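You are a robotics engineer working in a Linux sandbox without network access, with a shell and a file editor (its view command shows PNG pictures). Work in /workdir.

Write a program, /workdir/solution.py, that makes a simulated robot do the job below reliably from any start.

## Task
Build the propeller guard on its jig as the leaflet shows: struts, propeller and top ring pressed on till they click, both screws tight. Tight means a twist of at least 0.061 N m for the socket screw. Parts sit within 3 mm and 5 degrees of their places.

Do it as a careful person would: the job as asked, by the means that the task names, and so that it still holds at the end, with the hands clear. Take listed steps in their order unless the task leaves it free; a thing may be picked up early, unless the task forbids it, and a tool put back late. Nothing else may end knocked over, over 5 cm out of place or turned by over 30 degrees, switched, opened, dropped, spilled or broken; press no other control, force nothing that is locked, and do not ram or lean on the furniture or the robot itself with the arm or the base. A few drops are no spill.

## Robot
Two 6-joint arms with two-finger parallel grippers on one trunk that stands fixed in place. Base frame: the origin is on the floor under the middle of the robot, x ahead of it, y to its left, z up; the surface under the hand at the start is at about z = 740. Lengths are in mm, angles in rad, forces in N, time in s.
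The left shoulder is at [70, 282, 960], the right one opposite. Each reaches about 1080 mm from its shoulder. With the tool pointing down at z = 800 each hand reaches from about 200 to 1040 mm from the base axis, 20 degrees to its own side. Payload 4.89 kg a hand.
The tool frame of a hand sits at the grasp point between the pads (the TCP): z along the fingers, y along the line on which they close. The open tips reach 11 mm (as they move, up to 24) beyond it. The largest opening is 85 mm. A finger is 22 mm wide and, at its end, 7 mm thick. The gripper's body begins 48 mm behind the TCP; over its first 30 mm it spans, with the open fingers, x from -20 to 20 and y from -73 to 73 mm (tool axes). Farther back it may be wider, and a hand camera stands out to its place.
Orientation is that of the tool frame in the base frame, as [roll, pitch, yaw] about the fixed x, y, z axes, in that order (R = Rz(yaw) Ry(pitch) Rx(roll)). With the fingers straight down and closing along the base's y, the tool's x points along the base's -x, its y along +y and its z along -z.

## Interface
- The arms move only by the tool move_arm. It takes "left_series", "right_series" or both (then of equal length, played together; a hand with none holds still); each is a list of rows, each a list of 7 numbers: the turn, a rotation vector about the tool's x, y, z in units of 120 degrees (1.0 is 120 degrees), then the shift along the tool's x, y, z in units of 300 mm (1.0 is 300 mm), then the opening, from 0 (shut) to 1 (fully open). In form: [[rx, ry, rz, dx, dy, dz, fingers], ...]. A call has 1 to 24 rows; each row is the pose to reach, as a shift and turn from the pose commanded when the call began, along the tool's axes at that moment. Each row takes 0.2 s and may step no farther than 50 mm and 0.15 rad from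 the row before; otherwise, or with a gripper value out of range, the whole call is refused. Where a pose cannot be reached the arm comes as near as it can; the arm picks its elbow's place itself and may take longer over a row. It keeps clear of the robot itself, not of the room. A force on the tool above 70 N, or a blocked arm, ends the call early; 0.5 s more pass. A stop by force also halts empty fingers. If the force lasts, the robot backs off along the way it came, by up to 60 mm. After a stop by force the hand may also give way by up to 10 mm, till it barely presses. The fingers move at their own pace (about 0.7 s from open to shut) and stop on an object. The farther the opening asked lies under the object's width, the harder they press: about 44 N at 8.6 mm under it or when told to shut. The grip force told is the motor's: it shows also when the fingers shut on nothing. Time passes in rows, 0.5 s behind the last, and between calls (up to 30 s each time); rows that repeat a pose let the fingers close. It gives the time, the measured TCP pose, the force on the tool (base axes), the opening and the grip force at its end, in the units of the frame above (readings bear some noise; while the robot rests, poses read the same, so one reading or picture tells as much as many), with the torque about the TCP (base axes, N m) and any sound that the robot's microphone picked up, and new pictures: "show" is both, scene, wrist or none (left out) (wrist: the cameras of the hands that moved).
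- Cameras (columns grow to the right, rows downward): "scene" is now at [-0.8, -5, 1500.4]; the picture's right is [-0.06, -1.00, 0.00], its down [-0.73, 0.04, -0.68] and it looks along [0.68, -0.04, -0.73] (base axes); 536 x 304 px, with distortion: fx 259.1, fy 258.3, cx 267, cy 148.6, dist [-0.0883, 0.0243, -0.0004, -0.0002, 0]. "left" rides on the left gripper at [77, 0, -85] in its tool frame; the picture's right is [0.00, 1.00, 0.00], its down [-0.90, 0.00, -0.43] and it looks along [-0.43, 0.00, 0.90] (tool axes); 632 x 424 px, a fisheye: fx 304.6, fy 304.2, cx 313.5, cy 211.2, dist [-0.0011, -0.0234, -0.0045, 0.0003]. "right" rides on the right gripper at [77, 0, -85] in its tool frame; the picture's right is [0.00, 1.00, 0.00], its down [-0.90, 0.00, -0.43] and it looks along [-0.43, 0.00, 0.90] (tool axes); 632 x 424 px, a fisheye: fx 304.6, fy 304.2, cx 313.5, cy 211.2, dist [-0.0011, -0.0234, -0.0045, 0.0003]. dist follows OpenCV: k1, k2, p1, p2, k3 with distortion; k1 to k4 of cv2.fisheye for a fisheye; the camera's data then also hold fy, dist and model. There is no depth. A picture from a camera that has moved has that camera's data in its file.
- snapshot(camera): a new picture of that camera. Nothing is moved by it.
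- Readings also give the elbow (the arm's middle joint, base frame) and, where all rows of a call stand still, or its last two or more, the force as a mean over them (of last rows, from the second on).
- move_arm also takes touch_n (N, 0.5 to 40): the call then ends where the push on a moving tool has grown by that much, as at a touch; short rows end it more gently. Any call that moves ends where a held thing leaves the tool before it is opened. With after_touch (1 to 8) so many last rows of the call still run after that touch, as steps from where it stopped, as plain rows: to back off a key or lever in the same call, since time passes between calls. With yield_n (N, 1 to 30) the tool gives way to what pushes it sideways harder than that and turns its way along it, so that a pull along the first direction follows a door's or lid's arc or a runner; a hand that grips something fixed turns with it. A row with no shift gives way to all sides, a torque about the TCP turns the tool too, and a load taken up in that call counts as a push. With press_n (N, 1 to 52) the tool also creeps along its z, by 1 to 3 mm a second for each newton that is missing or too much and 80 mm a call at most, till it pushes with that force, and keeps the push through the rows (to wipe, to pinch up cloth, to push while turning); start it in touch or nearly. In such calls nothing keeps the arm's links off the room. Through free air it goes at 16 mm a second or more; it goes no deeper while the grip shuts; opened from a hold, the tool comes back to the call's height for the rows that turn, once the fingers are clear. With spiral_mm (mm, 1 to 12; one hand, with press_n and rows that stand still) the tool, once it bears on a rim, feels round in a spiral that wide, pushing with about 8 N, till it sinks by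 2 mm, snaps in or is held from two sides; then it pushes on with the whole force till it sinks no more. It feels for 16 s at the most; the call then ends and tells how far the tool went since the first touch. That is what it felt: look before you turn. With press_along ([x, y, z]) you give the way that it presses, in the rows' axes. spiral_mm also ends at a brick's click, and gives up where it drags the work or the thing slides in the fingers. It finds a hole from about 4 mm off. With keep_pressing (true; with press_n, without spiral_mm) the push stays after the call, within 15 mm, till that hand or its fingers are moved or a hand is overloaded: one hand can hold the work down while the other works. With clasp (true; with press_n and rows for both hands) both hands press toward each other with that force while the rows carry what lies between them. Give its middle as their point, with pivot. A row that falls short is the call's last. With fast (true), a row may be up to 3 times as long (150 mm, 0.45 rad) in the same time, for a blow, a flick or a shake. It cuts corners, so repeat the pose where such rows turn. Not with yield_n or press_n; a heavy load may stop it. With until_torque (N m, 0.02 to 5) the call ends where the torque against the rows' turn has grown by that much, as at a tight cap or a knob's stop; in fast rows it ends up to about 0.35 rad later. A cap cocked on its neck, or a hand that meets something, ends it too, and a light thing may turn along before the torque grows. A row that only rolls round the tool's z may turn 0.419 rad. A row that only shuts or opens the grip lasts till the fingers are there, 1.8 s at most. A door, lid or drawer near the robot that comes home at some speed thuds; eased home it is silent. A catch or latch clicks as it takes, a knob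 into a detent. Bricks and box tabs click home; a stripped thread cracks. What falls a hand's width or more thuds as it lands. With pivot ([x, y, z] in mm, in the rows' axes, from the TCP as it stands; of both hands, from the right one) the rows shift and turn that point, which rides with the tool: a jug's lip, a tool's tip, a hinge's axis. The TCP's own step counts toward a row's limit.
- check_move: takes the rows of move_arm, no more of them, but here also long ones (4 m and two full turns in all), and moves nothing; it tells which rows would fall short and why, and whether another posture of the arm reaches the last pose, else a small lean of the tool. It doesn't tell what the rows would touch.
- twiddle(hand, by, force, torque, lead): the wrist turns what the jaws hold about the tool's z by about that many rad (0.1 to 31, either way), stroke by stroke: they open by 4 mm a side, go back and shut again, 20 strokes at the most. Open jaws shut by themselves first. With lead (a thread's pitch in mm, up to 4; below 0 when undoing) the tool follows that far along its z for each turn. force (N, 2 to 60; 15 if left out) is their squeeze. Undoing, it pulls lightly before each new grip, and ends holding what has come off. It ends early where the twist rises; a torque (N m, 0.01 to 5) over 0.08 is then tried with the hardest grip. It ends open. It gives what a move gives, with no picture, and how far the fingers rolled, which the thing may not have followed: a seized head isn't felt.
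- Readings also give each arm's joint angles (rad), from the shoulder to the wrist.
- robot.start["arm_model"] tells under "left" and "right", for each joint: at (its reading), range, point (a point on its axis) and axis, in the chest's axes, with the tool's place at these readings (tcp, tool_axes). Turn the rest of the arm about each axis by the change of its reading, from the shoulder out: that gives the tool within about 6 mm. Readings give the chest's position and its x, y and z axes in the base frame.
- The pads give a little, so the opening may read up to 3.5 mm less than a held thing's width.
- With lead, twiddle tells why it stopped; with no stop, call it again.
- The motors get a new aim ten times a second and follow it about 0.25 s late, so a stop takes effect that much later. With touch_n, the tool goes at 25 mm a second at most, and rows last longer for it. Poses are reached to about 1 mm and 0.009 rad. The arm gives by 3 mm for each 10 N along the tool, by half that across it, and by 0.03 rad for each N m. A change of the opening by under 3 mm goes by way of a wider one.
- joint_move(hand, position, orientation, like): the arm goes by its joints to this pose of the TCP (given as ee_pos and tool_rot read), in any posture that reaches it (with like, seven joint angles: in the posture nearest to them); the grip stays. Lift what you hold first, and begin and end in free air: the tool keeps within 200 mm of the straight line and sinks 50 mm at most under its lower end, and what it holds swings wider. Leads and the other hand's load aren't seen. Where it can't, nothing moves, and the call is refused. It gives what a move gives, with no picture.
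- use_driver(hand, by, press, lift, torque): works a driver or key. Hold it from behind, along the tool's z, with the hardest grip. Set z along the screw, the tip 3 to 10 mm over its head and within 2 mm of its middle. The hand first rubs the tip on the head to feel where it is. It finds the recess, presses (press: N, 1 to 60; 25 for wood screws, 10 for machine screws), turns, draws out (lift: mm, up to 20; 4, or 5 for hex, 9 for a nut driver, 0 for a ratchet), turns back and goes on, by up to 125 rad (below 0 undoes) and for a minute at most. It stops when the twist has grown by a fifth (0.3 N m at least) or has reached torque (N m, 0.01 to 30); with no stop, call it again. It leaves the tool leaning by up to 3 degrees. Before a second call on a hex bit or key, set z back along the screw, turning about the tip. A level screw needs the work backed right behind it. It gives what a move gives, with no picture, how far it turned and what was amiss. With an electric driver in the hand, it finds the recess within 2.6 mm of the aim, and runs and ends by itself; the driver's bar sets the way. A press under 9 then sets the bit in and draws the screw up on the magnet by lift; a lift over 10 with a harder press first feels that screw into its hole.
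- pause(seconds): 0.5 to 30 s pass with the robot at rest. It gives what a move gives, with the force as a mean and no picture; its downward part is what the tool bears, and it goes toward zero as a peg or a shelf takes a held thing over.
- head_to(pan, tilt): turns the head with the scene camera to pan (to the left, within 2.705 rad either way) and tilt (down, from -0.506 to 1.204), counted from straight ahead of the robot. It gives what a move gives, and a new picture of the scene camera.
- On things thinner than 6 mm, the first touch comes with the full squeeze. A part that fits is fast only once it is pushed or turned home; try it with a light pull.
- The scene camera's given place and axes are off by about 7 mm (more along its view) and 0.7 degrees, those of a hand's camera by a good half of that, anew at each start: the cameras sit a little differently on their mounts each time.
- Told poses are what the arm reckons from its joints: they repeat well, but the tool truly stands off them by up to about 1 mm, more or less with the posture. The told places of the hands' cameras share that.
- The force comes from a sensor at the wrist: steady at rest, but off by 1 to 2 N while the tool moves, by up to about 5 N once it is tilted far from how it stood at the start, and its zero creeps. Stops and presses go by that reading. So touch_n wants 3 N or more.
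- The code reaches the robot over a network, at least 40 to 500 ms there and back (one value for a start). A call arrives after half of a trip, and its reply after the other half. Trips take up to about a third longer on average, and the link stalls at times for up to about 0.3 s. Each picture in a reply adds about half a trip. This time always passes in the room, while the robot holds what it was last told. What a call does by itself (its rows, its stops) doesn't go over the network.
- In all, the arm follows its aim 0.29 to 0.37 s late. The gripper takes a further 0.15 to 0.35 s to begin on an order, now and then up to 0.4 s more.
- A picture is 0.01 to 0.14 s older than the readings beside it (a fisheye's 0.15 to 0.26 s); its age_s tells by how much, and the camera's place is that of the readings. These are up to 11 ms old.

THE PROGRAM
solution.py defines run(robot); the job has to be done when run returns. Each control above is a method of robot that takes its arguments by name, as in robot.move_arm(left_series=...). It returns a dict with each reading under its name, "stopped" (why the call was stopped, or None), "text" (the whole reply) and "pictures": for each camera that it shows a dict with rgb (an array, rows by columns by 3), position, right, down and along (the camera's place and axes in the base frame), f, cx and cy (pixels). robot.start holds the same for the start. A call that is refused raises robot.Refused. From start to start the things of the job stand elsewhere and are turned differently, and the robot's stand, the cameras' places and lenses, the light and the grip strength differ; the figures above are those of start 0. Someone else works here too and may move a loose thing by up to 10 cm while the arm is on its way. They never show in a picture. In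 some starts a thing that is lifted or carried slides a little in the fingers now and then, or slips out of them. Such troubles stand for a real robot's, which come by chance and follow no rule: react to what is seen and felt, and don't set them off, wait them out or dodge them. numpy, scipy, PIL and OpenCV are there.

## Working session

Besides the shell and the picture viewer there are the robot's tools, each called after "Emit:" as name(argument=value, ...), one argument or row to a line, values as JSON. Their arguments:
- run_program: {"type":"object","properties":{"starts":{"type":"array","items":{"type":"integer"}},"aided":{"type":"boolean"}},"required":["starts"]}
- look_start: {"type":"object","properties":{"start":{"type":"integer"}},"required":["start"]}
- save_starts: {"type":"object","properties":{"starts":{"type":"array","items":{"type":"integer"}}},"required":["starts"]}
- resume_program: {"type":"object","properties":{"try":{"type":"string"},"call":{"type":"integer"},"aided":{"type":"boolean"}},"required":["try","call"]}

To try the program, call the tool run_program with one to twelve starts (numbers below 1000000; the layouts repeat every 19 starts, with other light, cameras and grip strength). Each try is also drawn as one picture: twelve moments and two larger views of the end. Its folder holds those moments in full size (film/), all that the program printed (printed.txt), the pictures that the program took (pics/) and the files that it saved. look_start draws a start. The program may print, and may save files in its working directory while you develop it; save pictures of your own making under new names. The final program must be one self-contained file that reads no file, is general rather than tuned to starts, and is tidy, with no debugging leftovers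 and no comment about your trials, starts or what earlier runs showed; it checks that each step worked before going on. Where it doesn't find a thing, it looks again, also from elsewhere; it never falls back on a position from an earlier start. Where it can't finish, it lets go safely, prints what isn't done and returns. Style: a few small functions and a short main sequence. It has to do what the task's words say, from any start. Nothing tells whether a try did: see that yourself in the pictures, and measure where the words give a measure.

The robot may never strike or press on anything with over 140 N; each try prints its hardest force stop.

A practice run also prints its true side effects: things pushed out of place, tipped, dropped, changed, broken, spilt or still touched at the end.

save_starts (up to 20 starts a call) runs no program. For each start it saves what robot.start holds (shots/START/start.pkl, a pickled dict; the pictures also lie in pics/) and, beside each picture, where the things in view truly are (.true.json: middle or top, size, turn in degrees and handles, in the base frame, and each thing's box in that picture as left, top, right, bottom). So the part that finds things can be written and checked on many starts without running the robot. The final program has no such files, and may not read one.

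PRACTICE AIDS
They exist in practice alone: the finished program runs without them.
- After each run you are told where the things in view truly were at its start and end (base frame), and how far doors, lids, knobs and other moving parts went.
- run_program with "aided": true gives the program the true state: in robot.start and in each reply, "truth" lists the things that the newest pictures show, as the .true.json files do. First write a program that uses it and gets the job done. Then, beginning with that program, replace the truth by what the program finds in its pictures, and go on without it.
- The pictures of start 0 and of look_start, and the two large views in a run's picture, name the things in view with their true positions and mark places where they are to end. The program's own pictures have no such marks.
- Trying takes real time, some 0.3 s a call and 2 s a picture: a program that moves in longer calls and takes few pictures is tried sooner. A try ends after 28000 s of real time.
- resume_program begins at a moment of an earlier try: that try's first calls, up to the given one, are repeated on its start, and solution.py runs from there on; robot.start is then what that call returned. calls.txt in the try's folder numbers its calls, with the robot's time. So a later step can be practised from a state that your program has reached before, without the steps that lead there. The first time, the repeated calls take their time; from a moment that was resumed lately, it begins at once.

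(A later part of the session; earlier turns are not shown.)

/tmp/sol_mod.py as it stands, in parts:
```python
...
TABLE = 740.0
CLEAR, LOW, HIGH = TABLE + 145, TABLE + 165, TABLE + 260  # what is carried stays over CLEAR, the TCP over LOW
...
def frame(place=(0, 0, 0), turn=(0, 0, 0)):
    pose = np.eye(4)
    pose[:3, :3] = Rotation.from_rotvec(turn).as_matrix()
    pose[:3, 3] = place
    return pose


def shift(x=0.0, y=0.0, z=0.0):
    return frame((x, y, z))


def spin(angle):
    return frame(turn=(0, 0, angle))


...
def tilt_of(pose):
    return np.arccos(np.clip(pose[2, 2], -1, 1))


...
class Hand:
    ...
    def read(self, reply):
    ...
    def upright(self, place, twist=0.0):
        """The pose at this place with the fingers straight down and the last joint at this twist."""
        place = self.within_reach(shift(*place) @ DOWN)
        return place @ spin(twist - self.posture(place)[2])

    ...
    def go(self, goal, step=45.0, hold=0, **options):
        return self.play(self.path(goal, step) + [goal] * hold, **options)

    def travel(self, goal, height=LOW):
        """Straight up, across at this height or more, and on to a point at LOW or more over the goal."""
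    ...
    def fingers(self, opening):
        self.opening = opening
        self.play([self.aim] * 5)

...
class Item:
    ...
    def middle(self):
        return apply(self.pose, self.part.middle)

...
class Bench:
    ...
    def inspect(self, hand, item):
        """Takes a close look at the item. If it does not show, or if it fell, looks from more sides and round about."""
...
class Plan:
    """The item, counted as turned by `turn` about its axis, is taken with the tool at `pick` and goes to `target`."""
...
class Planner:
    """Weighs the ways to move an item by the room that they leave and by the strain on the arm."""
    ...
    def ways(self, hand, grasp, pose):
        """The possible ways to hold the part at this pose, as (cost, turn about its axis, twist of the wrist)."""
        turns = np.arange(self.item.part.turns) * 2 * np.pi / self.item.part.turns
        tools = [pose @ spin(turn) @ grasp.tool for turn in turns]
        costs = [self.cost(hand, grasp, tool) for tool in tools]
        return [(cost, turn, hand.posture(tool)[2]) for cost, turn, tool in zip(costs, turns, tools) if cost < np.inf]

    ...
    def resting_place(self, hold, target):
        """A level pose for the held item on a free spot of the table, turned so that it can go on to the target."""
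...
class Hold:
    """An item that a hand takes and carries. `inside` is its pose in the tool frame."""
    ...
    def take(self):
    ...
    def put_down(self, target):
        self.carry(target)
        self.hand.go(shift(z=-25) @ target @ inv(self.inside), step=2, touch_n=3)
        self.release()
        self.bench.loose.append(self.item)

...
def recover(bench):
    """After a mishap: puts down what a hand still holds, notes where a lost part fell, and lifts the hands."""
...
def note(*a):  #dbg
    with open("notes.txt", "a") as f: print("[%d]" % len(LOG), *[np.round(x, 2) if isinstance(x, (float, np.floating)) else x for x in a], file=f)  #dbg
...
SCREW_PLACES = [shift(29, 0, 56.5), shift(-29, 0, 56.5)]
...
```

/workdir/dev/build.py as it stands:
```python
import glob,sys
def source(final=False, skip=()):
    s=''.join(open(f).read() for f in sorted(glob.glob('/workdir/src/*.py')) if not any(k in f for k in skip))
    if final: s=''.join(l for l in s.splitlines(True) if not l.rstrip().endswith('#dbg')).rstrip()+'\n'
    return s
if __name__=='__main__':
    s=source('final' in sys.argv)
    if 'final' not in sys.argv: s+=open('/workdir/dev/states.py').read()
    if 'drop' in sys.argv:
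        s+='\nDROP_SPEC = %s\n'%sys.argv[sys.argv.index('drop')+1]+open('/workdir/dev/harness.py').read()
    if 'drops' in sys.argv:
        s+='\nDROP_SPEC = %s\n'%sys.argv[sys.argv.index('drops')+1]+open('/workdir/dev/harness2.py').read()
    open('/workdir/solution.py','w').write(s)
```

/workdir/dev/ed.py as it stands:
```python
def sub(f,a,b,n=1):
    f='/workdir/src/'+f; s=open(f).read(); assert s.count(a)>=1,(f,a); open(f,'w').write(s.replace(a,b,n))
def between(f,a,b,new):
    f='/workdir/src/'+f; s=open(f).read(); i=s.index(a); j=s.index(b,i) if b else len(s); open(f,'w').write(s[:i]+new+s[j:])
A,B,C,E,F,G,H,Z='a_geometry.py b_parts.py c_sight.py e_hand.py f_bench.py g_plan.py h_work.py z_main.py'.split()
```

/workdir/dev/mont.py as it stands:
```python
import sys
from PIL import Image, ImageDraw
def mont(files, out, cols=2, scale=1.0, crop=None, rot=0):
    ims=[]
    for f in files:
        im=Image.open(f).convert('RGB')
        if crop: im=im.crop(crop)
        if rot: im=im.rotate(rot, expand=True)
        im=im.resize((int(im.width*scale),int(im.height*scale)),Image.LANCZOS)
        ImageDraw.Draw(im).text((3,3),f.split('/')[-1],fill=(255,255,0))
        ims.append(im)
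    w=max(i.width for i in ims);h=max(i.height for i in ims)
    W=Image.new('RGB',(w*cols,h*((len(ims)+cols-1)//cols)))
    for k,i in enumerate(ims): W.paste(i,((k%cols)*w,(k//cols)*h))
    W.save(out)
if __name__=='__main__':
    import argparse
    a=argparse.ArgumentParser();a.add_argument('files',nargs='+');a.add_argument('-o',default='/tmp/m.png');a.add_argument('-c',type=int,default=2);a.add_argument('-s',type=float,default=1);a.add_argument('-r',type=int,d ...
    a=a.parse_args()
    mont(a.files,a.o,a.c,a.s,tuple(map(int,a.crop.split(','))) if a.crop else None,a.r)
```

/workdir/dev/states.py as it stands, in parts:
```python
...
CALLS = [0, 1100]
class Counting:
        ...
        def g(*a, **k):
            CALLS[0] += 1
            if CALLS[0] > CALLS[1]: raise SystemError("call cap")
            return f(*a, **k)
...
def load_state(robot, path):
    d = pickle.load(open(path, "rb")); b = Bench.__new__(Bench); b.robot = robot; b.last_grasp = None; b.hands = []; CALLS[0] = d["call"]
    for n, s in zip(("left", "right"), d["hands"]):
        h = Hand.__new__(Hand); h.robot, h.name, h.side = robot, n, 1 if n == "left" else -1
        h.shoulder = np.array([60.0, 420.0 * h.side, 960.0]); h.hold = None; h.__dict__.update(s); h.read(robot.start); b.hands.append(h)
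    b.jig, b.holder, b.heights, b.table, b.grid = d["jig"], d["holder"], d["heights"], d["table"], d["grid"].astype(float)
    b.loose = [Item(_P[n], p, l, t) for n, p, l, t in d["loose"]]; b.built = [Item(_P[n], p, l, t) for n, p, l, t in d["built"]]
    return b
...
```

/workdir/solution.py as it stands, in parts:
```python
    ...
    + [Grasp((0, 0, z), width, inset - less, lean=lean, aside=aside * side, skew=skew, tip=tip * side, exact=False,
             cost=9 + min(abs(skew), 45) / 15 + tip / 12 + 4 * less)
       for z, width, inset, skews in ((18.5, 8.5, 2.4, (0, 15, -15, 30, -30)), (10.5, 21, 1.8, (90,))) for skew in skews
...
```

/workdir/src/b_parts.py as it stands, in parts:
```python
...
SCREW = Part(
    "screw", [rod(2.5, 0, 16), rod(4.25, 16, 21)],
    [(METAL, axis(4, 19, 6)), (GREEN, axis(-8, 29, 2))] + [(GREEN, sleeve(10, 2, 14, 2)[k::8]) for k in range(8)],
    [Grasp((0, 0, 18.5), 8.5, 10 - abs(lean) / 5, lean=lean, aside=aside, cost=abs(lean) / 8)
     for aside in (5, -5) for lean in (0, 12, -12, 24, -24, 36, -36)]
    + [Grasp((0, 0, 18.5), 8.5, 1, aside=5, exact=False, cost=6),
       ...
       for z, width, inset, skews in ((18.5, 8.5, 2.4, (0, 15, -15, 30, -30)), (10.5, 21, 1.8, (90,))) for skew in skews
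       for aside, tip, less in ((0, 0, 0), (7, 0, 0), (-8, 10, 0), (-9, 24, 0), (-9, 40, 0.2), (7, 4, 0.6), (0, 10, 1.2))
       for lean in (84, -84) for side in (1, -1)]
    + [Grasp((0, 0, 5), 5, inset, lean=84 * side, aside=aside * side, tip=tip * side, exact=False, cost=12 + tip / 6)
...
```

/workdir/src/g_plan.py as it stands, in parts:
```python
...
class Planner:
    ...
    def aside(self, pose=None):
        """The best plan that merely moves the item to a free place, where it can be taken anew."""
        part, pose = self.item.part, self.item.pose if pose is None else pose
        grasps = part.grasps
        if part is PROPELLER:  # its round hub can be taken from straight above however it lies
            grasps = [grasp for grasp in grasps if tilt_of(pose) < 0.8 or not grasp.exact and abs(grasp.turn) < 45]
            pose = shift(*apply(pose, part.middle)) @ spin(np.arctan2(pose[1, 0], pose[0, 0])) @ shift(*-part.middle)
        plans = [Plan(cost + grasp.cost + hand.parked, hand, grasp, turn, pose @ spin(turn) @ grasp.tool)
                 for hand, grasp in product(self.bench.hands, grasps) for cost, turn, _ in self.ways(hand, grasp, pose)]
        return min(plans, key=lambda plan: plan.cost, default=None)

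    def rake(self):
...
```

```bash
cd /workdir/dev; cat > /tmp/x.py <<'E'
from ed import *
sub(G,'''        plans = [Plan(cost + grasp.cost + hand.parked, hand, grasp, turn, pose @ spin(turn) @ grasp.tool)
                 for hand, grasp in product(self.bench.hands, grasps) for cost, turn, _ in self.ways(hand, grasp, pose)]
        return min(plans, key=lambda plan: plan.cost, default=None)
''','''        plans = []
        for grasp, hand in product(sorted(grasps, key=lambda grasp: grasp.cost), self.bench.hands):
            if all(plan.cost > grasp.cost for plan in plans):
                plans += [Plan(cost + grasp.cost + hand.parked, hand, grasp, turn, pose @ spin(turn) @ grasp.tool)
                          for cost, turn, _ in self.ways(hand, grasp, pose)]
        return min(plans, key=lambda plan: plan.cost, default=None)
''')
sub(B,'''       for aside, tip, less in ((0, 0, 0), (7, 0, 0), (-8, 10, 0), (-9, 24, 0), (-9, 40, 0.2), (7, 4, 0.6), (0, 10, 1.2))
''','''       for aside, tip, less in ((0, 0, 0), (7, 0, 0), (7, 4, 0.6), (0, 10, 1.2),
                                (-8, 10, 0), (-9, 24, 0), (-9, 40, 0.2))
''')
E
python - < /tmp/x.py; cat >> harness.py <<'E'
if DROP_SPEC.get("grasps"):
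    def run(robot):
        robot = Counting(robot); bench = load_state(robot, "/workdir/runs/" + DROP_SPEC["state"]); CALLS[1] = CALLS[0] + DROP_SPEC.get("cap", 200)
        item = min((i for i in bench.loose if i.part is SCREW), key=lambda i: i.middle()[1])
        hold = Hold(bench, item, Planner(bench, item).aside()).take(); hand = hold.hand
        spot = np.array([520., -520.]); up = hand.upright((*spot, LOW), 0.0)
        hand.travel(up); hand.go(shift(*spot, TABLE + 27) @ shift(*-up[:3, 3]) @ up @ frame(turn=(0, 0.6, 0)) @ shift(z=-20))
        hand.hold = None; hand.fingers(40); hand.go(up); bench.loose.append(item)
        item.pose, item.lost = shift(*spot, TABLE) @ SCREW.fallen[0], True
        everything = SCREW.grasps; bench.inspect(hand, item)
        for z, aside, tip in DROP_SPEC["grasps"]:
            note("seen", item.middle(), np.degrees(tilt_of(item.pose)), [(t["centre"], t["tilt"]) for t in hand.reply["truth"] if "screw" in t["name"]])
            SCREW.grasps = [g for g in everything if g.point[2] == z and abs(g.aside) == aside and abs(g.tip) == tip and abs(g.lean) == 84]
            plan = Planner(bench, item).aside(); SCREW.grasps = everything; note("TRY", z, aside, tip, plan and plan.grasp)
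            try:
                hold = Hold(bench, item, plan); t = time.time(); place = Planner(bench, item).resting_place(hold, bench.jig @ SCREW_PLACES[0]); note("planned in", time.time() - t)
                hold.take().put_down(place); note("OK", bench.inspect(plan.hand, item))
            except Trouble as e:
                note("TROUBLE", e); recover(bench); item = [i for i in bench.loose if i.part is SCREW and (i.lost or i.middle()[1] < -100)][0]; note(bench.inspect(hand, item))
E
python build.py drop '{"state":"043_start100/state_1.pkl","grasps":[[5,9,24],[18.5,0,10],[18.5,9,40],[10.5,7,4],[5,8,10],[10.5,0,10],[10.5,9,40]],"cap":220}'
```

```text
(no output)
```

Emit:
resume_program(
  try="043_start100",
  call=42,
  aided=true,
)

```text
start 100: the program crashed; ended at 176 s after 22 calls; force stops 0; side effects: none; picture: runs/053_start100/film.png
truly, at the start (base frame, mm): spoked middle ring middle [733.0, 140.0, 751.0], turned -90.0 degrees; carbon arm tube middle [567.0, -112.0, 750.0], turned -90.0 degrees; motor clamp middle [581.0, -247.0, 761.0], turned -66.0 degrees; guard strut middle [593.0, 308.0, 802.0], turned -90.0 degrees; guard strut middle [593.0, 262.0, 802.0], turned -90.0 degrees; guard strut middle [593.0, 217.0, 802.0], turned -90.0 degrees; guard strut middle [593.0, 172.0, 802.0], turned -90.0 degrees; guard strut middle [593.0, 127.0, 802.0], turned -90.0 degrees; guard strut middle [593.0, 82.0, 802.0], turned -90.0 degrees; socket screw middle [546.0, 23.0, 750.0], turned -18.0 degrees; white propeller middle [675.0, -380.0, 754.0], turned 81.0 degrees; top guard ring middle [743.0, -440.0, 747.0], turned -90.0 degrees; lower guard ring middle [763.0, -100.0, 754.0], turned -90.0 degrees; red hex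 key middle [885.0, -272.0, 797.0], turned -90.0 degrees
truly, at the end (base frame, mm): spoked middle ring middle [733.0, 140.0, 751.0], turned -90.0 degrees; carbon arm tube middle [567.0, -112.0, 750.0], turned -90.0 degrees; motor clamp middle [581.0, -247.0, 761.0], turned -66.0 degrees; guard strut middle [593.0, 308.0, 802.0], turned -90.0 degrees; guard strut middle [593.0, 262.0, 802.0], turned -90.0 degrees; guard strut middle [593.0, 217.0, 802.0], turned -90.0 degrees; guard strut middle [593.0, 172.0, 802.0], turned -90.0 degrees; guard strut middle [593.0, 127.0, 802.0], turned -90.0 degrees; guard strut middle [593.0, 82.0, 802.0], turned -90.0 degrees; socket screw middle [877.0, 157.0, 750.0], turned -149.0 degrees; socket screw middle [535.0, -530.0, 743.0], turned -112.0 degrees; white propeller middle [675.0, -380.0, 754.0], turned 81.0 degrees; top guard ring middle [743.0, -440.0, 747.0], turned -90.0 degrees
Traceback (most recent call last):
  File "solution.py", line 1878, in run
    hold = Hold(bench, item, plan); t = time.time(); place = Planner(bench, item).resting_place(hold, bench.jig @ SCREW_PLACES[0]); note("planned in", time.time() - t)
  File "solution.py", line 1298, in __init__
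    self.bench, self.item, self.part, self.hand, self.grasp = bench, item, item.part, plan.hand, plan.grasp
                                                                                      ^^^^^^^^^
AttributeError: 'NoneType' object has no attribute 'hand'
```

```bash
cd /workdir/runs/$(ls /workdir/runs | tail -1); cut -c1-200 notes.txt | grep -v "spot"; cat printed.txt
```

```text
[0] plan screw right 0.0 (0, 0, 18.5) 0 0.01 aside
[1] take screw [546.2  23.1 750.6] 0.96 [0.63 0.65 0.07]
[1] grip screw 8.0 [ 0.2 -0.1  0. ] [0.39 0.17 0.89]
[5] seen [ 534.99 -530.15  743.62] 84.0 [([877.0, 157.0, 750.0], 0), ([535.0, -530.0, 743.0], 83)]
[5] TRY 5 9 24 None
Traceback (most recent call last):
  File "solution.py", line 1878, in run
    hold = Hold(bench, item, plan); t = time.time(); place = Planner(bench, item).resting_place(hold, bench.jig @ SCREW_PLACES[0]); note("planned in", time.time() - t)
  File "solution.py", line 1298, in __init__
    self.bench, self.item, self.part, self.hand, self.grasp = bench, item, item.part, plan.hand, plan.grasp
                                                                                      ^^^^^^^^^
AttributeError: 'NoneType' object has no attribute 'hand'
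```

```bash
cd /workdir/dev; python - <<'E'
s=open('harness.py').read()
a,b=s.split('if DROP_SPEC.get("grasps"):')
b=b.replace('item = min((i for','item = max((i for').replace('[520., -520.]','[720., 420.]').replace('            try:\n','            if not plan: continue\n            try:\n').replace('i.middle()[1] < -100','i.middle()[1] > 60')
open('harness.py','w').write(a+'if DROP_SPEC.get("grasps"):'+b)
E
python build.py drop '{"state":"043_start100/state_1.pkl","grasps":[[5,9,24],[18.5,0,10],[18.5,9,40],[10.5,7,4],[5,8,10],[10.5,0,10],[10.5,9,40],[5,9,24]],"cap":240}'
```

```text
(no output)
```

Emit:
resume_program(
  try="043_start100",
  call=42,
  aided=true,
)

```text
start 100: the program crashed; ended at 210 s after 32 calls; force stops 0; side effects: guard screw0 is still touched; picture: runs/054_start100/film.png
truly, at the start (base frame, mm): spoked middle ring middle [733.0, 140.0, 751.0], turned -90.0 degrees; carbon arm tube middle [567.0, -112.0, 750.0], turned -90.0 degrees; motor clamp middle [581.0, -247.0, 761.0], turned -66.0 degrees; guard strut middle [593.0, 308.0, 802.0], turned -90.0 degrees; guard strut middle [593.0, 262.0, 802.0], turned -90.0 degrees; guard strut middle [593.0, 217.0, 802.0], turned -90.0 degrees; guard strut middle [593.0, 172.0, 802.0], turned -90.0 degrees; guard strut middle [593.0, 127.0, 802.0], turned -90.0 degrees; guard strut middle [593.0, 82.0, 802.0], turned -90.0 degrees; socket screw middle [546.0, 23.0, 750.0], turned -18.0 degrees; white propeller middle [675.0, -380.0, 754.0], turned 81.0 degrees; top guard ring middle [743.0, -440.0, 747.0], turned -90.0 degrees; lower guard ring middle [763.0, -100.0, 754.0], turned -90.0 degrees; red hex key middle [885.0, -272.0, 797.0], turned -90.0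 degrees
truly, at the end (base frame, mm): spoked middle ring middle [733.0, 140.0, 751.0], turned -90.0 degrees; carbon arm tube middle [567.0, -112.0, 750.0], turned -90.0 degrees; motor clamp middle [581.0, -247.0, 761.0], turned -66.0 degrees; guard strut middle [593.0, 308.0, 802.0], turned -90.0 degrees; guard strut middle [593.0, 262.0, 802.0], turned -90.0 degrees; guard strut middle [593.0, 217.0, 802.0], turned -90.0 degrees; guard strut middle [593.0, 172.0, 802.0], turned -90.0 degrees; guard strut middle [593.0, 127.0, 802.0], turned -90.0 degrees; guard strut middle [593.0, 82.0, 802.0], turned -90.0 degrees; socket screw middle [729.0, 422.0, 764.0], turned -80.0 degrees; socket screw middle [546.0, 23.0, 750.0], turned -18.0 degrees; white propeller middle [675.0, -380.0, 754.0], turned 81.0 degrees; top guard ring middle [743.0, -440.0, 747.0], turned -90.0 degrees; dust mask middle [1098.0, 400.0, 772.0], turned -90.0 degrees
Traceback (most recent call last):
  File "solution.py", line 1880, in run
    hold.take().put_down(place); note("OK", bench.inspect(plan.hand, item))
    ~~~~~~~~~~~~~~~~~~~~^^^^^^^
  File "solution.py", line 1425, in put_down
    self.carry(target)
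    ~~~~~~~~~~^^^^^^^^
  File "solution.py", line 1766, in _drop_carry
    if not DROP_SPEC["steps"].get(k) or norm((target - self.bench.jig)[:2, 3]) > 110:
           ~~~~~~~~~^^^^^^^^^
KeyError: 'steps'
```

```bash
cd /workdir/runs/$(ls /workdir/runs | tail -1); cut -c1-200 notes.txt | grep -v "spot"; cat printed.txt
```

```text
[0] plan screw left 1.0 (0, 0, 18.5) 0 0.01 aside
[1] take screw [877.5 156.9 750.5] 1.0 [0.91 0.31 0.05]
[1] grip screw 7.7 [ 0.3 -0.1  0.1] [-0.46  0.09 -0.11]
[5] seen [729.2  421.42 743.65] 84.0 [([729.0, 421.0, 743.0], 83), ([546.0, 23.0, 750.0], 0)]
[5] TRY 5 9 24 Grasp(point=(0, 0, 5), width=5, inset=0.9, turn=0.0, lean=-84, aside=9, skew=0.0, tip=-24, cost=16.0, exact=False)
[5] plan screw left 17.26 (0, 0, 5) -84 24.0 aside
[5] planned in 4.1
[6] take screw [730.2 421.9 743.7] 0.83 [1.   0.43 0.  ]
[6] grip screw 4.0 [0.3 0.  0.4] [-0.12  0.2  -0.09]
Traceback (most recent call last):
  File "solution.py", line 1880, in run
    hold.take().put_down(place); note("OK", bench.inspect(plan.hand, item))
    ~~~~~~~~~~~~~~~~~~~~^^^^^^^
  File "solution.py", line 1425, in put_down
    self.carry(target)
    ~~~~~~~~~~^^^^^^^^
  File "solution.py", line 1766, in _drop_carry
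    if not DROP_SPEC["steps"].get(k) or norm((target - self.bench.jig)[:2, 3]) > 110:
           ~~~~~~~~~^^^^^^^^^
KeyError: 'steps'
```

```bash
cd /workdir/dev; python build.py drop '{"steps":{},"state":"043_start100/state_1.pkl","grasps":[[5,9,24],[18.5,0,10],[18.5,9,40],[10.5,7,4],[5,8,10],[10.5,0,10],[10.5,9,40]],"cap":220}'
```

```text
(no output)
```

Emit:
resume_program(
  try="043_start100",
  call=42,
  aided=true,
)

```text
start 100: the program ran to its end; ended at 364 s after 93 calls; force stops 0; side effects: none; picture: runs/055_start100/film.png
truly, at the start (base frame, mm): spoked middle ring middle [733.0, 140.0, 751.0], turned -90.0 degrees; carbon arm tube middle [567.0, -112.0, 750.0], turned -90.0 degrees; motor clamp middle [581.0, -247.0, 761.0], turned -66.0 degrees; guard strut middle [593.0, 308.0, 802.0], turned -90.0 degrees; guard strut middle [593.0, 262.0, 802.0], turned -90.0 degrees; guard strut middle [593.0, 217.0, 802.0], turned -90.0 degrees; guard strut middle [593.0, 172.0, 802.0], turned -90.0 degrees; guard strut middle [593.0, 127.0, 802.0], turned -90.0 degrees; guard strut middle [593.0, 82.0, 802.0], turned -90.0 degrees; socket screw middle [546.0, 23.0, 750.0], turned -18.0 degrees; white propeller middle [675.0, -380.0, 754.0], turned 81.0 degrees; top guard ring middle [743.0, -440.0, 747.0], turned -90.0 degrees; lower guard ring middle [763.0, -100.0, 754.0], turned -90.0 degrees; red hex key middle [885.0, -272.0, 797.0], turned -90.0 degrees
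truly, at the end (base frame, mm): spoked middle ring middle [733.0, 140.0, 751.0], turned -90.0 degrees; carbon arm tube middle [567.0, -112.0, 750.0], turned -90.0 degrees; motor clamp middle [581.0, -247.0, 761.0], turned -66.0 degrees; guard strut middle [593.0, 308.0, 802.0], turned -90.0 degrees; guard strut middle [593.0, 262.0, 802.0], turned -90.0 degrees; guard strut middle [593.0, 217.0, 802.0], turned -90.0 degrees; guard strut middle [593.0, 172.0, 802.0], turned -90.0 degrees; guard strut middle [593.0, 127.0, 802.0], turned -90.0 degrees; guard strut middle [593.0, 82.0, 802.0], turned -90.0 degrees; socket screw middle [663.0, 289.0, 750.0], turned -75.0 degrees; socket screw middle [546.0, 23.0, 750.0], turned -18.0 degrees; white propeller middle [675.0, -380.0, 754.0], turned 81.0 degrees; top guard ring middle [743.0, -440.0, 747.0], turned -90.0 degrees; lower guard ring middle [763.0, -100.0, 754.0], turned -90.0 degrees
```

```bash
cd /workdir/runs/$(ls /workdir/runs | tail -1); cut -c1-200 notes.txt | grep -v "spot"; cat printed.txt
```

```text
[0] plan screw left 1.0 (0, 0, 18.5) 0 0.01 aside
[1] take screw [877.5 156.9 750.5] 1.0 [0.91 0.31 0.05]
[1] grip screw 7.7 [ 0.3 -0.3  0.1] [-0.33  0.06  0.17]
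[5] seen [727.69 416.86 743.64] 84.0 [([727.0, 417.0, 743.0], 83), ([546.0, 23.0, 750.0], 0)]
[5] TRY 5 9 24 Grasp(point=(0, 0, 5), width=5, inset=0.9, turn=0.0, lean=-84, aside=9, skew=0.0, tip=-24, cost=16.0, exact=False)
[5] plan screw left 17.26 (0, 0, 5) -84 24.0 aside
[5] planned in 4.56
[6] take screw [728.6 417.2 743.6] 0.83 [0.93 0.13 0.  ]
[6] grip screw 4.0 [0.2 0.  1.1] [-0.2   0.1  -0.32]
[8] OK True
[8] seen [732.7  302.88 743.65] 84.0 [([733.0, 303.0, 743.0], 83), ([546.0, 23.0, 750.0], 0)]
[8] TRY 18.5 0 10 Grasp(point=(0, 0, 18.5), width=8.5, inset=1.2, turn=0.0, lean=-84, aside=0, skew=0, tip=10, cost=14.633333333333333, exact=False)
[8] plan screw left 15.18 (0, 0, 18.5) -84 10.0 aside
[8] planned in 1.72
[9] take screw [732.8 303.4 743.7] 1.0 [0.23 0.37 0.  ]
[9] grip screw 8.0 [-0.1 -0.6 -0.1] [ 0.48 -0.13  0.04]
[9] stopped: stopped in row 7 (left hand): the held thing left the tool; the commanded pose is now the measured one
[9] TROUBLE stopped in row 7 (left hand): the held thing left the tool; the commanded pose is now the measured one
[13] True
[13] seen [665.21 289.81 743.62] 84.0 [([665.0, 290.0, 743.0], 83)]
[13] TRY 18.5 9 40 Grasp(point=(0, 0, 18.5), width=8.5, inset=2.1999999999999997, turn=0.0, lean=-84, aside=-9, skew=0, tip=40, cost=13.133333333333335, exact=False)
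[13] plan screw left 15.23 (0, 0, 18.5) -84 40.0 aside
[13] planned in 0.85
[14] take screw [665.9 290.2 743.6] 0.97 [0.64 0.71 0.  ]
[14] grip screw 8.0 [ 1.6 -0.1 -0.3] [0.06 0.01 0.18]
[16] OK True
[16] seen [663.31 289.03 750.53] 0.02 [([663.0, 289.0, 750.0], 0), ([546.0, 23.0, 750.0], 0)]
[16] TRY 10.5 7 4 None
[16] seen [663.31 289.03 750.53] 0.02 [([663.0, 289.0, 750.0], 0), ([546.0, 23.0, 750.0], 0)]
[16] TRY 5 8 10 None
[16] seen [663.31 289.03 750.53] 0.02 [([663.0, 289.0, 750.0], 0), ([546.0, 23.0, 750.0], 0)]
[16] TRY 10.5 0 10 None
[16] seen [663.31 289.03 750.53] 0.02 [([663.0, 289.0, 750.0], 0), ([546.0, 23.0, 750.0], 0)]
[16] TRY 10.5 9 40 None
```

```bash
cd /workdir/dev; python - <<'E'
from ed import *
sub(B,'+ tip / 12 + 4 * less)','+ tip / 12 + 8 * less)')
E
python build.py final; cd ..; awk 'length>120' solution.py; grep -c "dbg\|note(" solution.py; python -c "import solution"; cp solution.py dev/final_c.py
cd runs; fs=""; for r in 050_start1046 050_start1051 050_start1054 050_start1059 050_start1060 049_start1026 049_start1029 049_start1031 049_start1034 049_start1038; do fs="$fs $r/pics/$(ls $r/pics | grep png | tail -1)"; done; python ../dev/mont.py $fs -c 4 -s 0.62
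```

```text
0
```

View /tmp/m.png

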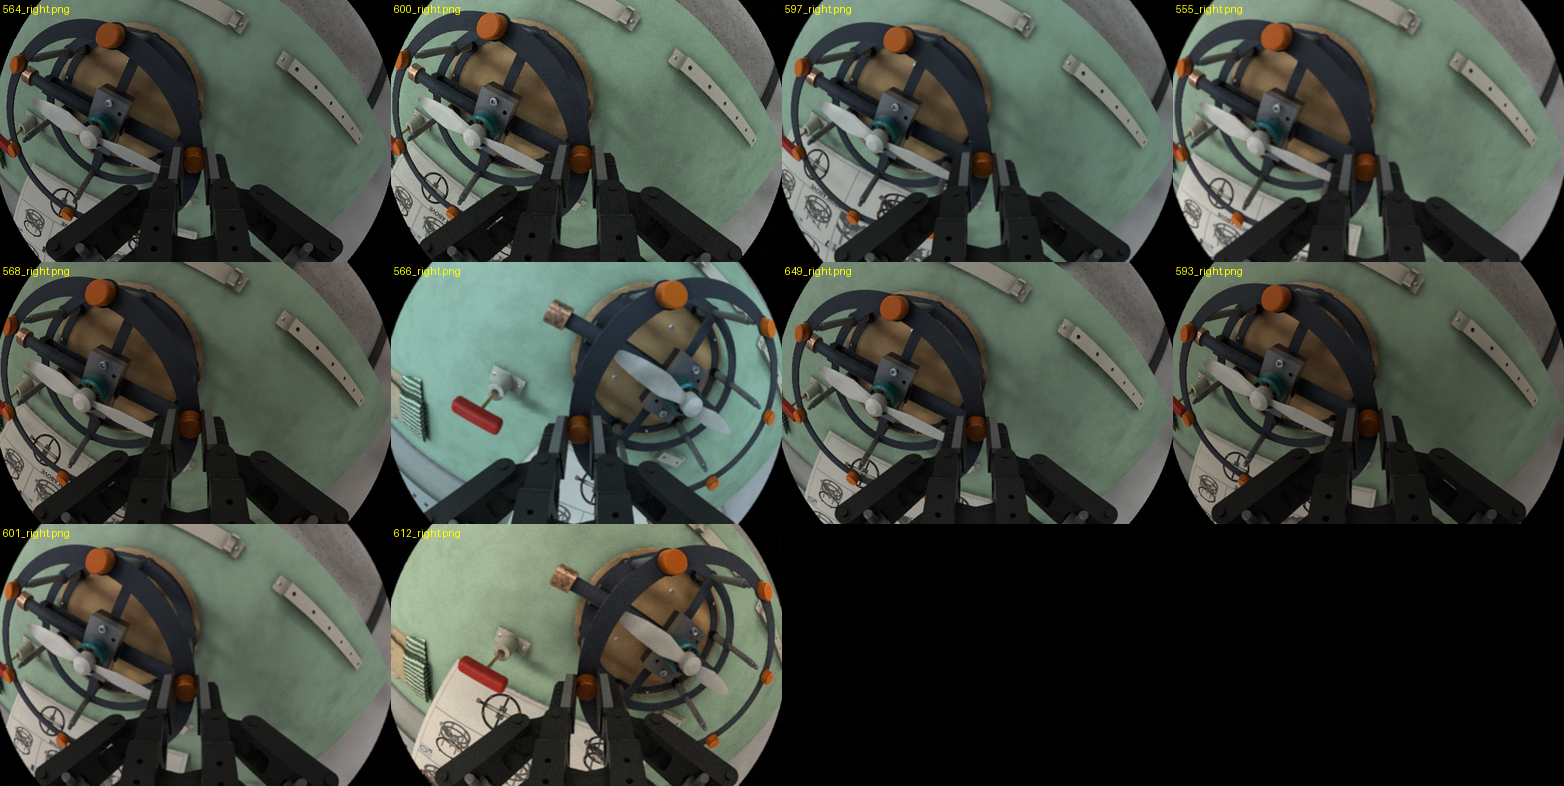

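Emit:
run_program(
  starts=[1066,1074,1075,1077,1080,1082],
)

```text
start 1066: the program ran to its end; ended at 1641 s after 578 calls; force stops 0; side effects: none; picture: runs/056_start1066/film.png
truly, at the start (base frame, mm): spoked middle ring middle [623.0, 216.0, 751.0], turned 77.0 degrees; carbon arm tube middle [438.0, -130.0, 760.0], turned -90.0 degrees; motor clamp middle [573.0, -344.0, 761.0], turned -99.0 degrees; guard strut middle [443.0, 258.0, 802.0], turned -90.0 degrees; guard strut middle [443.0, 213.0, 802.0], turned -90.0 degrees; guard strut middle [443.0, 168.0, 802.0], turned -90.0 degrees; guard strut middle [443.0, 123.0, 802.0], turned -90.0 degrees; guard strut middle [443.0, 78.0, 802.0], turned -90.0 degrees; guard strut middle [443.0, 33.0, 802.0], turned -90.0 degrees; socket screw middle [671.0, -286.0, 750.0], turned -57.0 degrees; socket screw middle [521.0, 12.0, 750.0], turned -16.0 degrees; white propeller middle [386.0, -328.0, 748.0], turned -85.0 degrees; top guard ring middle [641.0, -538.0, 747.0], turned -177.0 degrees; red hex key middle [735.0, -322.0, 797.0], turned -90.0 degrees; lower guard ring middle [613.0, -150.0, 754.0], turned -90.0 degrees; leaflet middle [890.0, -156.0, 873.0], turned -92.0 degrees
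truly, at the end (base frame, mm): spoked middle ring middle [613.0, -150.0, 802.0], turned -90.0 degrees; carbon arm tube middle [613.0, -215.0, 805.0], turned -90.0 degrees; motor clamp middle [613.0, -150.0, 827.0], turned -90.0 degrees; guard strut middle [563.0, -62.0, 807.0], turned -125.0 degrees; guard strut middle [664.0, -62.0, 807.0], turned -125.0 degrees; guard strut middle [512.0, -150.0, 807.0], turned -122.0 degrees; guard strut middle [714.0, -150.0, 807.0], turned -117.0 degrees; guard strut middle [563.0, -237.0, 807.0], turned -127.0 degrees; guard strut middle [664.0, -237.0, 807.0], turned -124.0 degrees; socket screw middle [642.0, -150.0, 812.0], turned -39.0 degrees; socket screw middle [584.0, -150.0, 812.0], turned -50.0 degrees; white propeller middle [613.0, -150.0, 848.0], turned -90.0 degrees; top guard ring middle [613.0, -150.0, 859.0], turned -150.0 degrees; red hex key middle [737.0, -321.0, 796.0], turned -90.0 degrees
Trying again: stopped in row 5 (right hand): the held thing left the tool; the commanded pose is now the measured one

start 1074: the program ran to its end; ended at 1272 s after 497 calls; force stops 0; side effects: none; picture: runs/056_start1074/film.png
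truly, at the start (base frame, mm): spoked middle ring middle [650.0, 270.0, 751.0], turned -89.0 degrees; carbon arm tube middle [437.0, -30.0, 760.0], turned -90.0 degrees; motor clamp middle [441.0, -231.0, 761.0], turned 24.0 degrees; guard strut middle [443.0, 358.0, 802.0], turned -90.0 degrees; guard strut middle [443.0, 312.0, 802.0], turned -90.0 degrees; guard strut middle [443.0, 267.0, 802.0], turned -90.0 degrees; guard strut middle [443.0, 222.0, 802.0], turned -90.0 degrees; guard strut middle [443.0, 177.0, 802.0], turned -90.0 degrees; guard strut middle [443.0, 132.0, 802.0], turned -90.0 degrees; socket screw middle [516.0, 157.0, 750.0], turned -13.0 degrees; socket screw middle [654.0, 112.0, 750.0], turned 6.0 degrees; white propeller middle [566.0, -407.0, 749.0], turned 63.0 degrees; top guard ring middle [634.0, -404.0, 747.0], turned -109.0 degrees; red hex key middle [735.0, -222.0, 797.0], turned -90.0 degrees; lower guard ring middle [613.0, -50.0, 754.0], turned -90.0 degrees; leaflet middle [888.0, -48.0, 873.0], turned -90.0 degrees
truly, at the end (base frame, mm): spoked middle ring middle [613.0, -50.0, 802.0], turned -90.0 degrees; carbon arm tube middle [612.0, -116.0, 805.0], turned -90.0 degrees; motor clamp middle [612.0, -50.0, 827.0], turned 90.0 degrees; guard strut middle [562.0, 37.0, 807.0], turned -110.0 degrees; guard strut middle [663.0, 37.0, 807.0], turned -124.0 degrees; guard strut middle [512.0, -50.0, 807.0], turned -118.0 degrees; guard strut middle [714.0, -50.0, 807.0], turned -118.0 degrees; guard strut middle [562.0, -138.0, 807.0], turned -123.0 degrees; guard strut middle [663.0, -138.0, 807.0], turned -114.0 degrees; socket screw middle [584.0, -50.0, 812.0], turned -53.0 degrees; socket screw middle [642.0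, -50.0, 812.0], turned -68.0 degrees; white propeller middle [612.0, -50.0, 848.0], turned 90.0 degrees; top guard ring middle [613.0, -50.0, 859.0], turned -90.0 degrees

start 1075: the program ran to its end; ended at 1374 s after 505 calls; force stops 0; side effects: none; picture: runs/056_start1075/film.png
truly, at the start (base frame, mm): spoked middle ring middle [677.0, 207.0, 751.0], turned -104.0 degrees; carbon arm tube middle [454.0, -68.0, 750.0], turned 77.0 degrees; motor clamp middle [493.0, -228.0, 761.0], turned 58.0 degrees; guard strut middle [493.0, 308.0, 802.0], turned -90.0 degrees; guard strut middle [493.0, 262.0, 802.0], turned -90.0 degrees; guard strut middle [493.0, 217.0, 802.0], turned -90.0 degrees; guard strut middle [493.0, 172.0, 802.0], turned -90.0 degrees; guard strut middle [493.0, 127.0, 802.0], turned -90.0 degrees; guard strut middle [493.0, 82.0, 802.0], turned -90.0 degrees; socket screw middle [833.0, 47.0, 750.0], turned 37.0 degrees; socket screw middle [679.0, 52.0, 750.0], turned -37.0 degrees; white propeller middle [578.0, -528.0, 748.0], turned 115.0 degrees; top guard ring middle [682.0, -455.0, 747.0], turned -97.0 degrees; lower guard ring middle [663.0, -100.0, 754.0], turned -90.0 degrees; red hex key middle [785.0, -272.0, 797.0], turned -90.0 degrees; dust mask middle [998.0, 400.0, 772.0], turned -90.0 degrees
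truly, at the end (base frame, mm): spoked middle ring middle [663.0, -99.0, 802.0], turned -90.0 degrees; carbon arm tube middle [663.0, -165.0, 805.0], turned -90.0 degrees; motor clamp middle [663.0, -99.0, 827.0], turned 90.0 degrees; guard strut middle [612.0, -12.0, 807.0], turned -108.0 degrees; guard strut middle [713.0, -12.0, 807.0], turned -145.0 degrees; guard strut middle [562.0, -100.0, 807.0], turned -123.0 degrees; guard strut middle [764.0, -100.0, 807.0], turned -142.0 degrees; guard strut middle [612.0, -187.0, 807.0], turned -116.0 degrees; guard strut middle [713.0, -187.0, 807.0], turned -120.0 degrees; socket screw middle [692.0, -99.0, 812.0], turned 1.0 degrees; socket screw middle [634.0, -99.0, 812.0], turned 4.0 degrees; white propeller middle [663.0, -99.0, 848.0], turned 83.0 degrees; top guard ring middle [663.0, -100.0, 859.0], turned -90.0 degrees

start 1077: the program ran to its end; ended at 1425 s after 548 calls; force stops 0; side effects: none; picture: runs/056_start1077/film.png
truly, at the start (base frame, mm): spoked middle ring middle [743.0, 304.0, 751.0], turned 89.0 degrees; carbon arm tube middle [520.0, -73.0, 750.0], turned -89.0 degrees; motor clamp middle [480.0, -256.0, 761.0], turned -17.0 degrees; guard strut middle [493.0, 358.0, 802.0], turned -90.0 degrees; guard strut middle [493.0, 312.0, 802.0], turned -90.0 degrees; guard strut middle [493.0, 267.0, 802.0], turned -90.0 degrees; guard strut middle [493.0, 222.0, 802.0], turned -90.0 degrees; guard strut middle [493.0, 177.0, 802.0], turned -90.0 degrees; guard strut middle [493.0, 132.0, 802.0], turned -90.0 degrees; socket screw middle [743.0, 90.0, 750.0], turned -112.0 degrees; white propeller middle [575.0, -511.0, 748.0], turned 24.0 degrees; top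 guard ring middle [699.0, -417.0, 747.0], turned 96.0 degrees; red hex key middle [785.0, -222.0, 797.0], turned -90.0 degrees; lower guard ring middle [663.0, -50.0, 754.0], turned -90.0 degrees
truly, at the end (base frame, mm): spoked middle ring middle [663.0, -50.0, 802.0], turned -90.0 degrees; carbon arm tube middle [664.0, -116.0, 805.0], turned -90.0 degrees; motor clamp middle [664.0, -50.0, 827.0], turned 90.0 degrees; guard strut middle [613.0, 37.0, 807.0], turned -125.0 degrees; guard strut middle [714.0, 38.0, 807.0], turned -114.0 degrees; guard strut middle [562.0, -50.0, 807.0], turned -111.0 degrees; guard strut middle [764.0, -50.0, 807.0], turned -126.0 degrees; guard strut middle [613.0, -137.0, 807.0], turned -115.0 degrees; guard strut middle [714.0, -137.0, 807.0], turned -125.0 degrees; socket screw middle [634.0, -50.0, 812.0], turned 124.0 degrees; socket screw middle [692.0, -50.0, 812.0], turned -158.0 degrees; white propeller middle [664.0, -50.0, 848.0], turned 90.0 degrees; top guard ring middle [663.0, -50.0, 859.0], turned 150.0 degrees

start 1080: the program ran to its end; ended at 1314 s after 524 calls; force stops 0; side effects: none; picture: runs/056_start1080/film.png
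truly, at the start (base frame, mm): spoked middle ring middle [775.0, 234.0, 751.0], turned 121.0 degrees; carbon arm tube middle [533.0, -142.0, 750.0], turned -88.0 degrees; motor clamp middle [572.0, -587.0, 761.0], turned -16.0 degrees; guard strut middle [593.0, 258.0, 802.0], turned -90.0 degrees; guard strut middle [593.0, 212.0, 802.0], turned -90.0 degrees; guard strut middle [593.0, 167.0, 802.0], turned -90.0 degrees; guard strut middle [593.0, 122.0, 802.0], turned -90.0 degrees; guard strut middle [593.0, 77.0, 802.0], turned -90.0 degrees; guard strut middle [593.0, 32.0, 802.0], turned -90.0 degrees; socket screw middle [826.0, 32.0, 750.0], turned 27.0 degrees; socket screw middle [719.0, 43.0, 750.0], turned 61.0 degrees; white propeller middle [740.0, -328.0, 754.0], turned -164.0 degrees; top guard ring middle [746.0, -396.0, 747.0], turned -87.0 degrees; lower guard ring middle [763.0, -150.0, 754.0], turned -90.0 degrees; red hex key middle [885.0, -322.0, 797.0], turned -90.0 degrees
truly, at the end (base frame, mm): spoked middle ring middle [763.0, -149.0, 802.0], turned -90.0 degrees; carbon arm tube middle [763.0, -215.0, 805.0], turned -90.0 degrees; motor clamp middle [763.0, -149.0, 827.0], turned 90.0 degrees; guard strut middle [713.0, -62.0, 807.0], turned -112.0 degrees; guard strut middle [814.0, -62.0, 807.0], turned -110.0 degrees; guard strut middle [662.0, -150.0, 807.0], turned -124.0 degrees; guard strut middle [864.0, -150.0, 807.0], turned -115.0 degrees; guard strut middle [713.0, -237.0, 807.0], turned -126.0 degrees; guard strut middle [814.0, -237.0, 807.0], turned -125.0 degrees; socket screw middle [792.0, -149.0, 812.0], turned 81.0 degrees; socket screw middle [734.0, -149.0, 812.0], turned 26.0 degrees; white propeller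 middle [763.0, -149.0, 848.0], turned -90.0 degrees; top guard ring middle [763.0, -150.0, 859.0], turned -90.0 degrees

start 1082: the program ran to its end; ended at 1313 s after 505 calls; force stops 0; side effects: none; picture: runs/056_start1082/film.png
truly, at the start (base frame, mm): spoked middle ring middle [779.0, 255.0, 751.0], turned -92.0 degrees; carbon arm tube middle [549.0, 23.0, 750.0], turned 75.0 degrees; motor clamp middle [674.0, -214.0, 761.0], turned -132.0 degrees; guard strut middle [593.0, 358.0, 802.0], turned -90.0 degrees; guard strut middle [593.0, 312.0, 802.0], turned -90.0 degrees; guard strut middle [593.0, 267.0, 802.0], turned -90.0 degrees; guard strut middle [593.0, 222.0, 802.0], turned -90.0 degrees; guard strut middle [593.0, 177.0, 802.0], turned -90.0 degrees; guard strut middle [593.0, 132.0, 802.0], turned -90.0 degrees; white propeller middle [775.0, -446.0, 748.0], turned -53.0 degrees; top guard ring middle [773.0, -411.0, 747.0], turned 1.0 degrees; red hex key middle [885.0, -222.0, 797.0], turned -90.0 degrees; lower guard ring middle [763.0, -50.0, 754.0], turned -90.0 degrees
truly, at the end (base frame, mm): spoked middle ring middle [762.0, -50.0, 802.0], turned -90.0 degrees; carbon arm tube middle [762.0, -116.0, 805.0], turned -90.0 degrees; motor clamp middle [762.0, -50.0, 827.0], turned -90.0 degrees; guard strut middle [712.0, 38.0, 807.0], turned -111.0 degrees; guard strut middle [813.0, 38.0, 807.0], turned -110.0 degrees; guard strut middle [662.0, -50.0, 807.0], turned -116.0 degrees; guard strut middle [864.0, -50.0, 807.0], turned -116.0 degrees; guard strut middle [712.0, -137.0, 807.0], turned -123.0 degrees; guard strut middle [813.0, -137.0, 807.0], turned -125.0 degrees; socket screw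 middle [733.0, -50.0, 812.0], turned 24.0 degrees; socket screw middle [791.0, -50.0, 812.0], turned 114.0 degrees; white propeller middle [762.0, -50.0, 848.0], turned -90.0 degrees; top guard ring middle [763.0, -50.0, 859.0], turned 30.0 degrees
```

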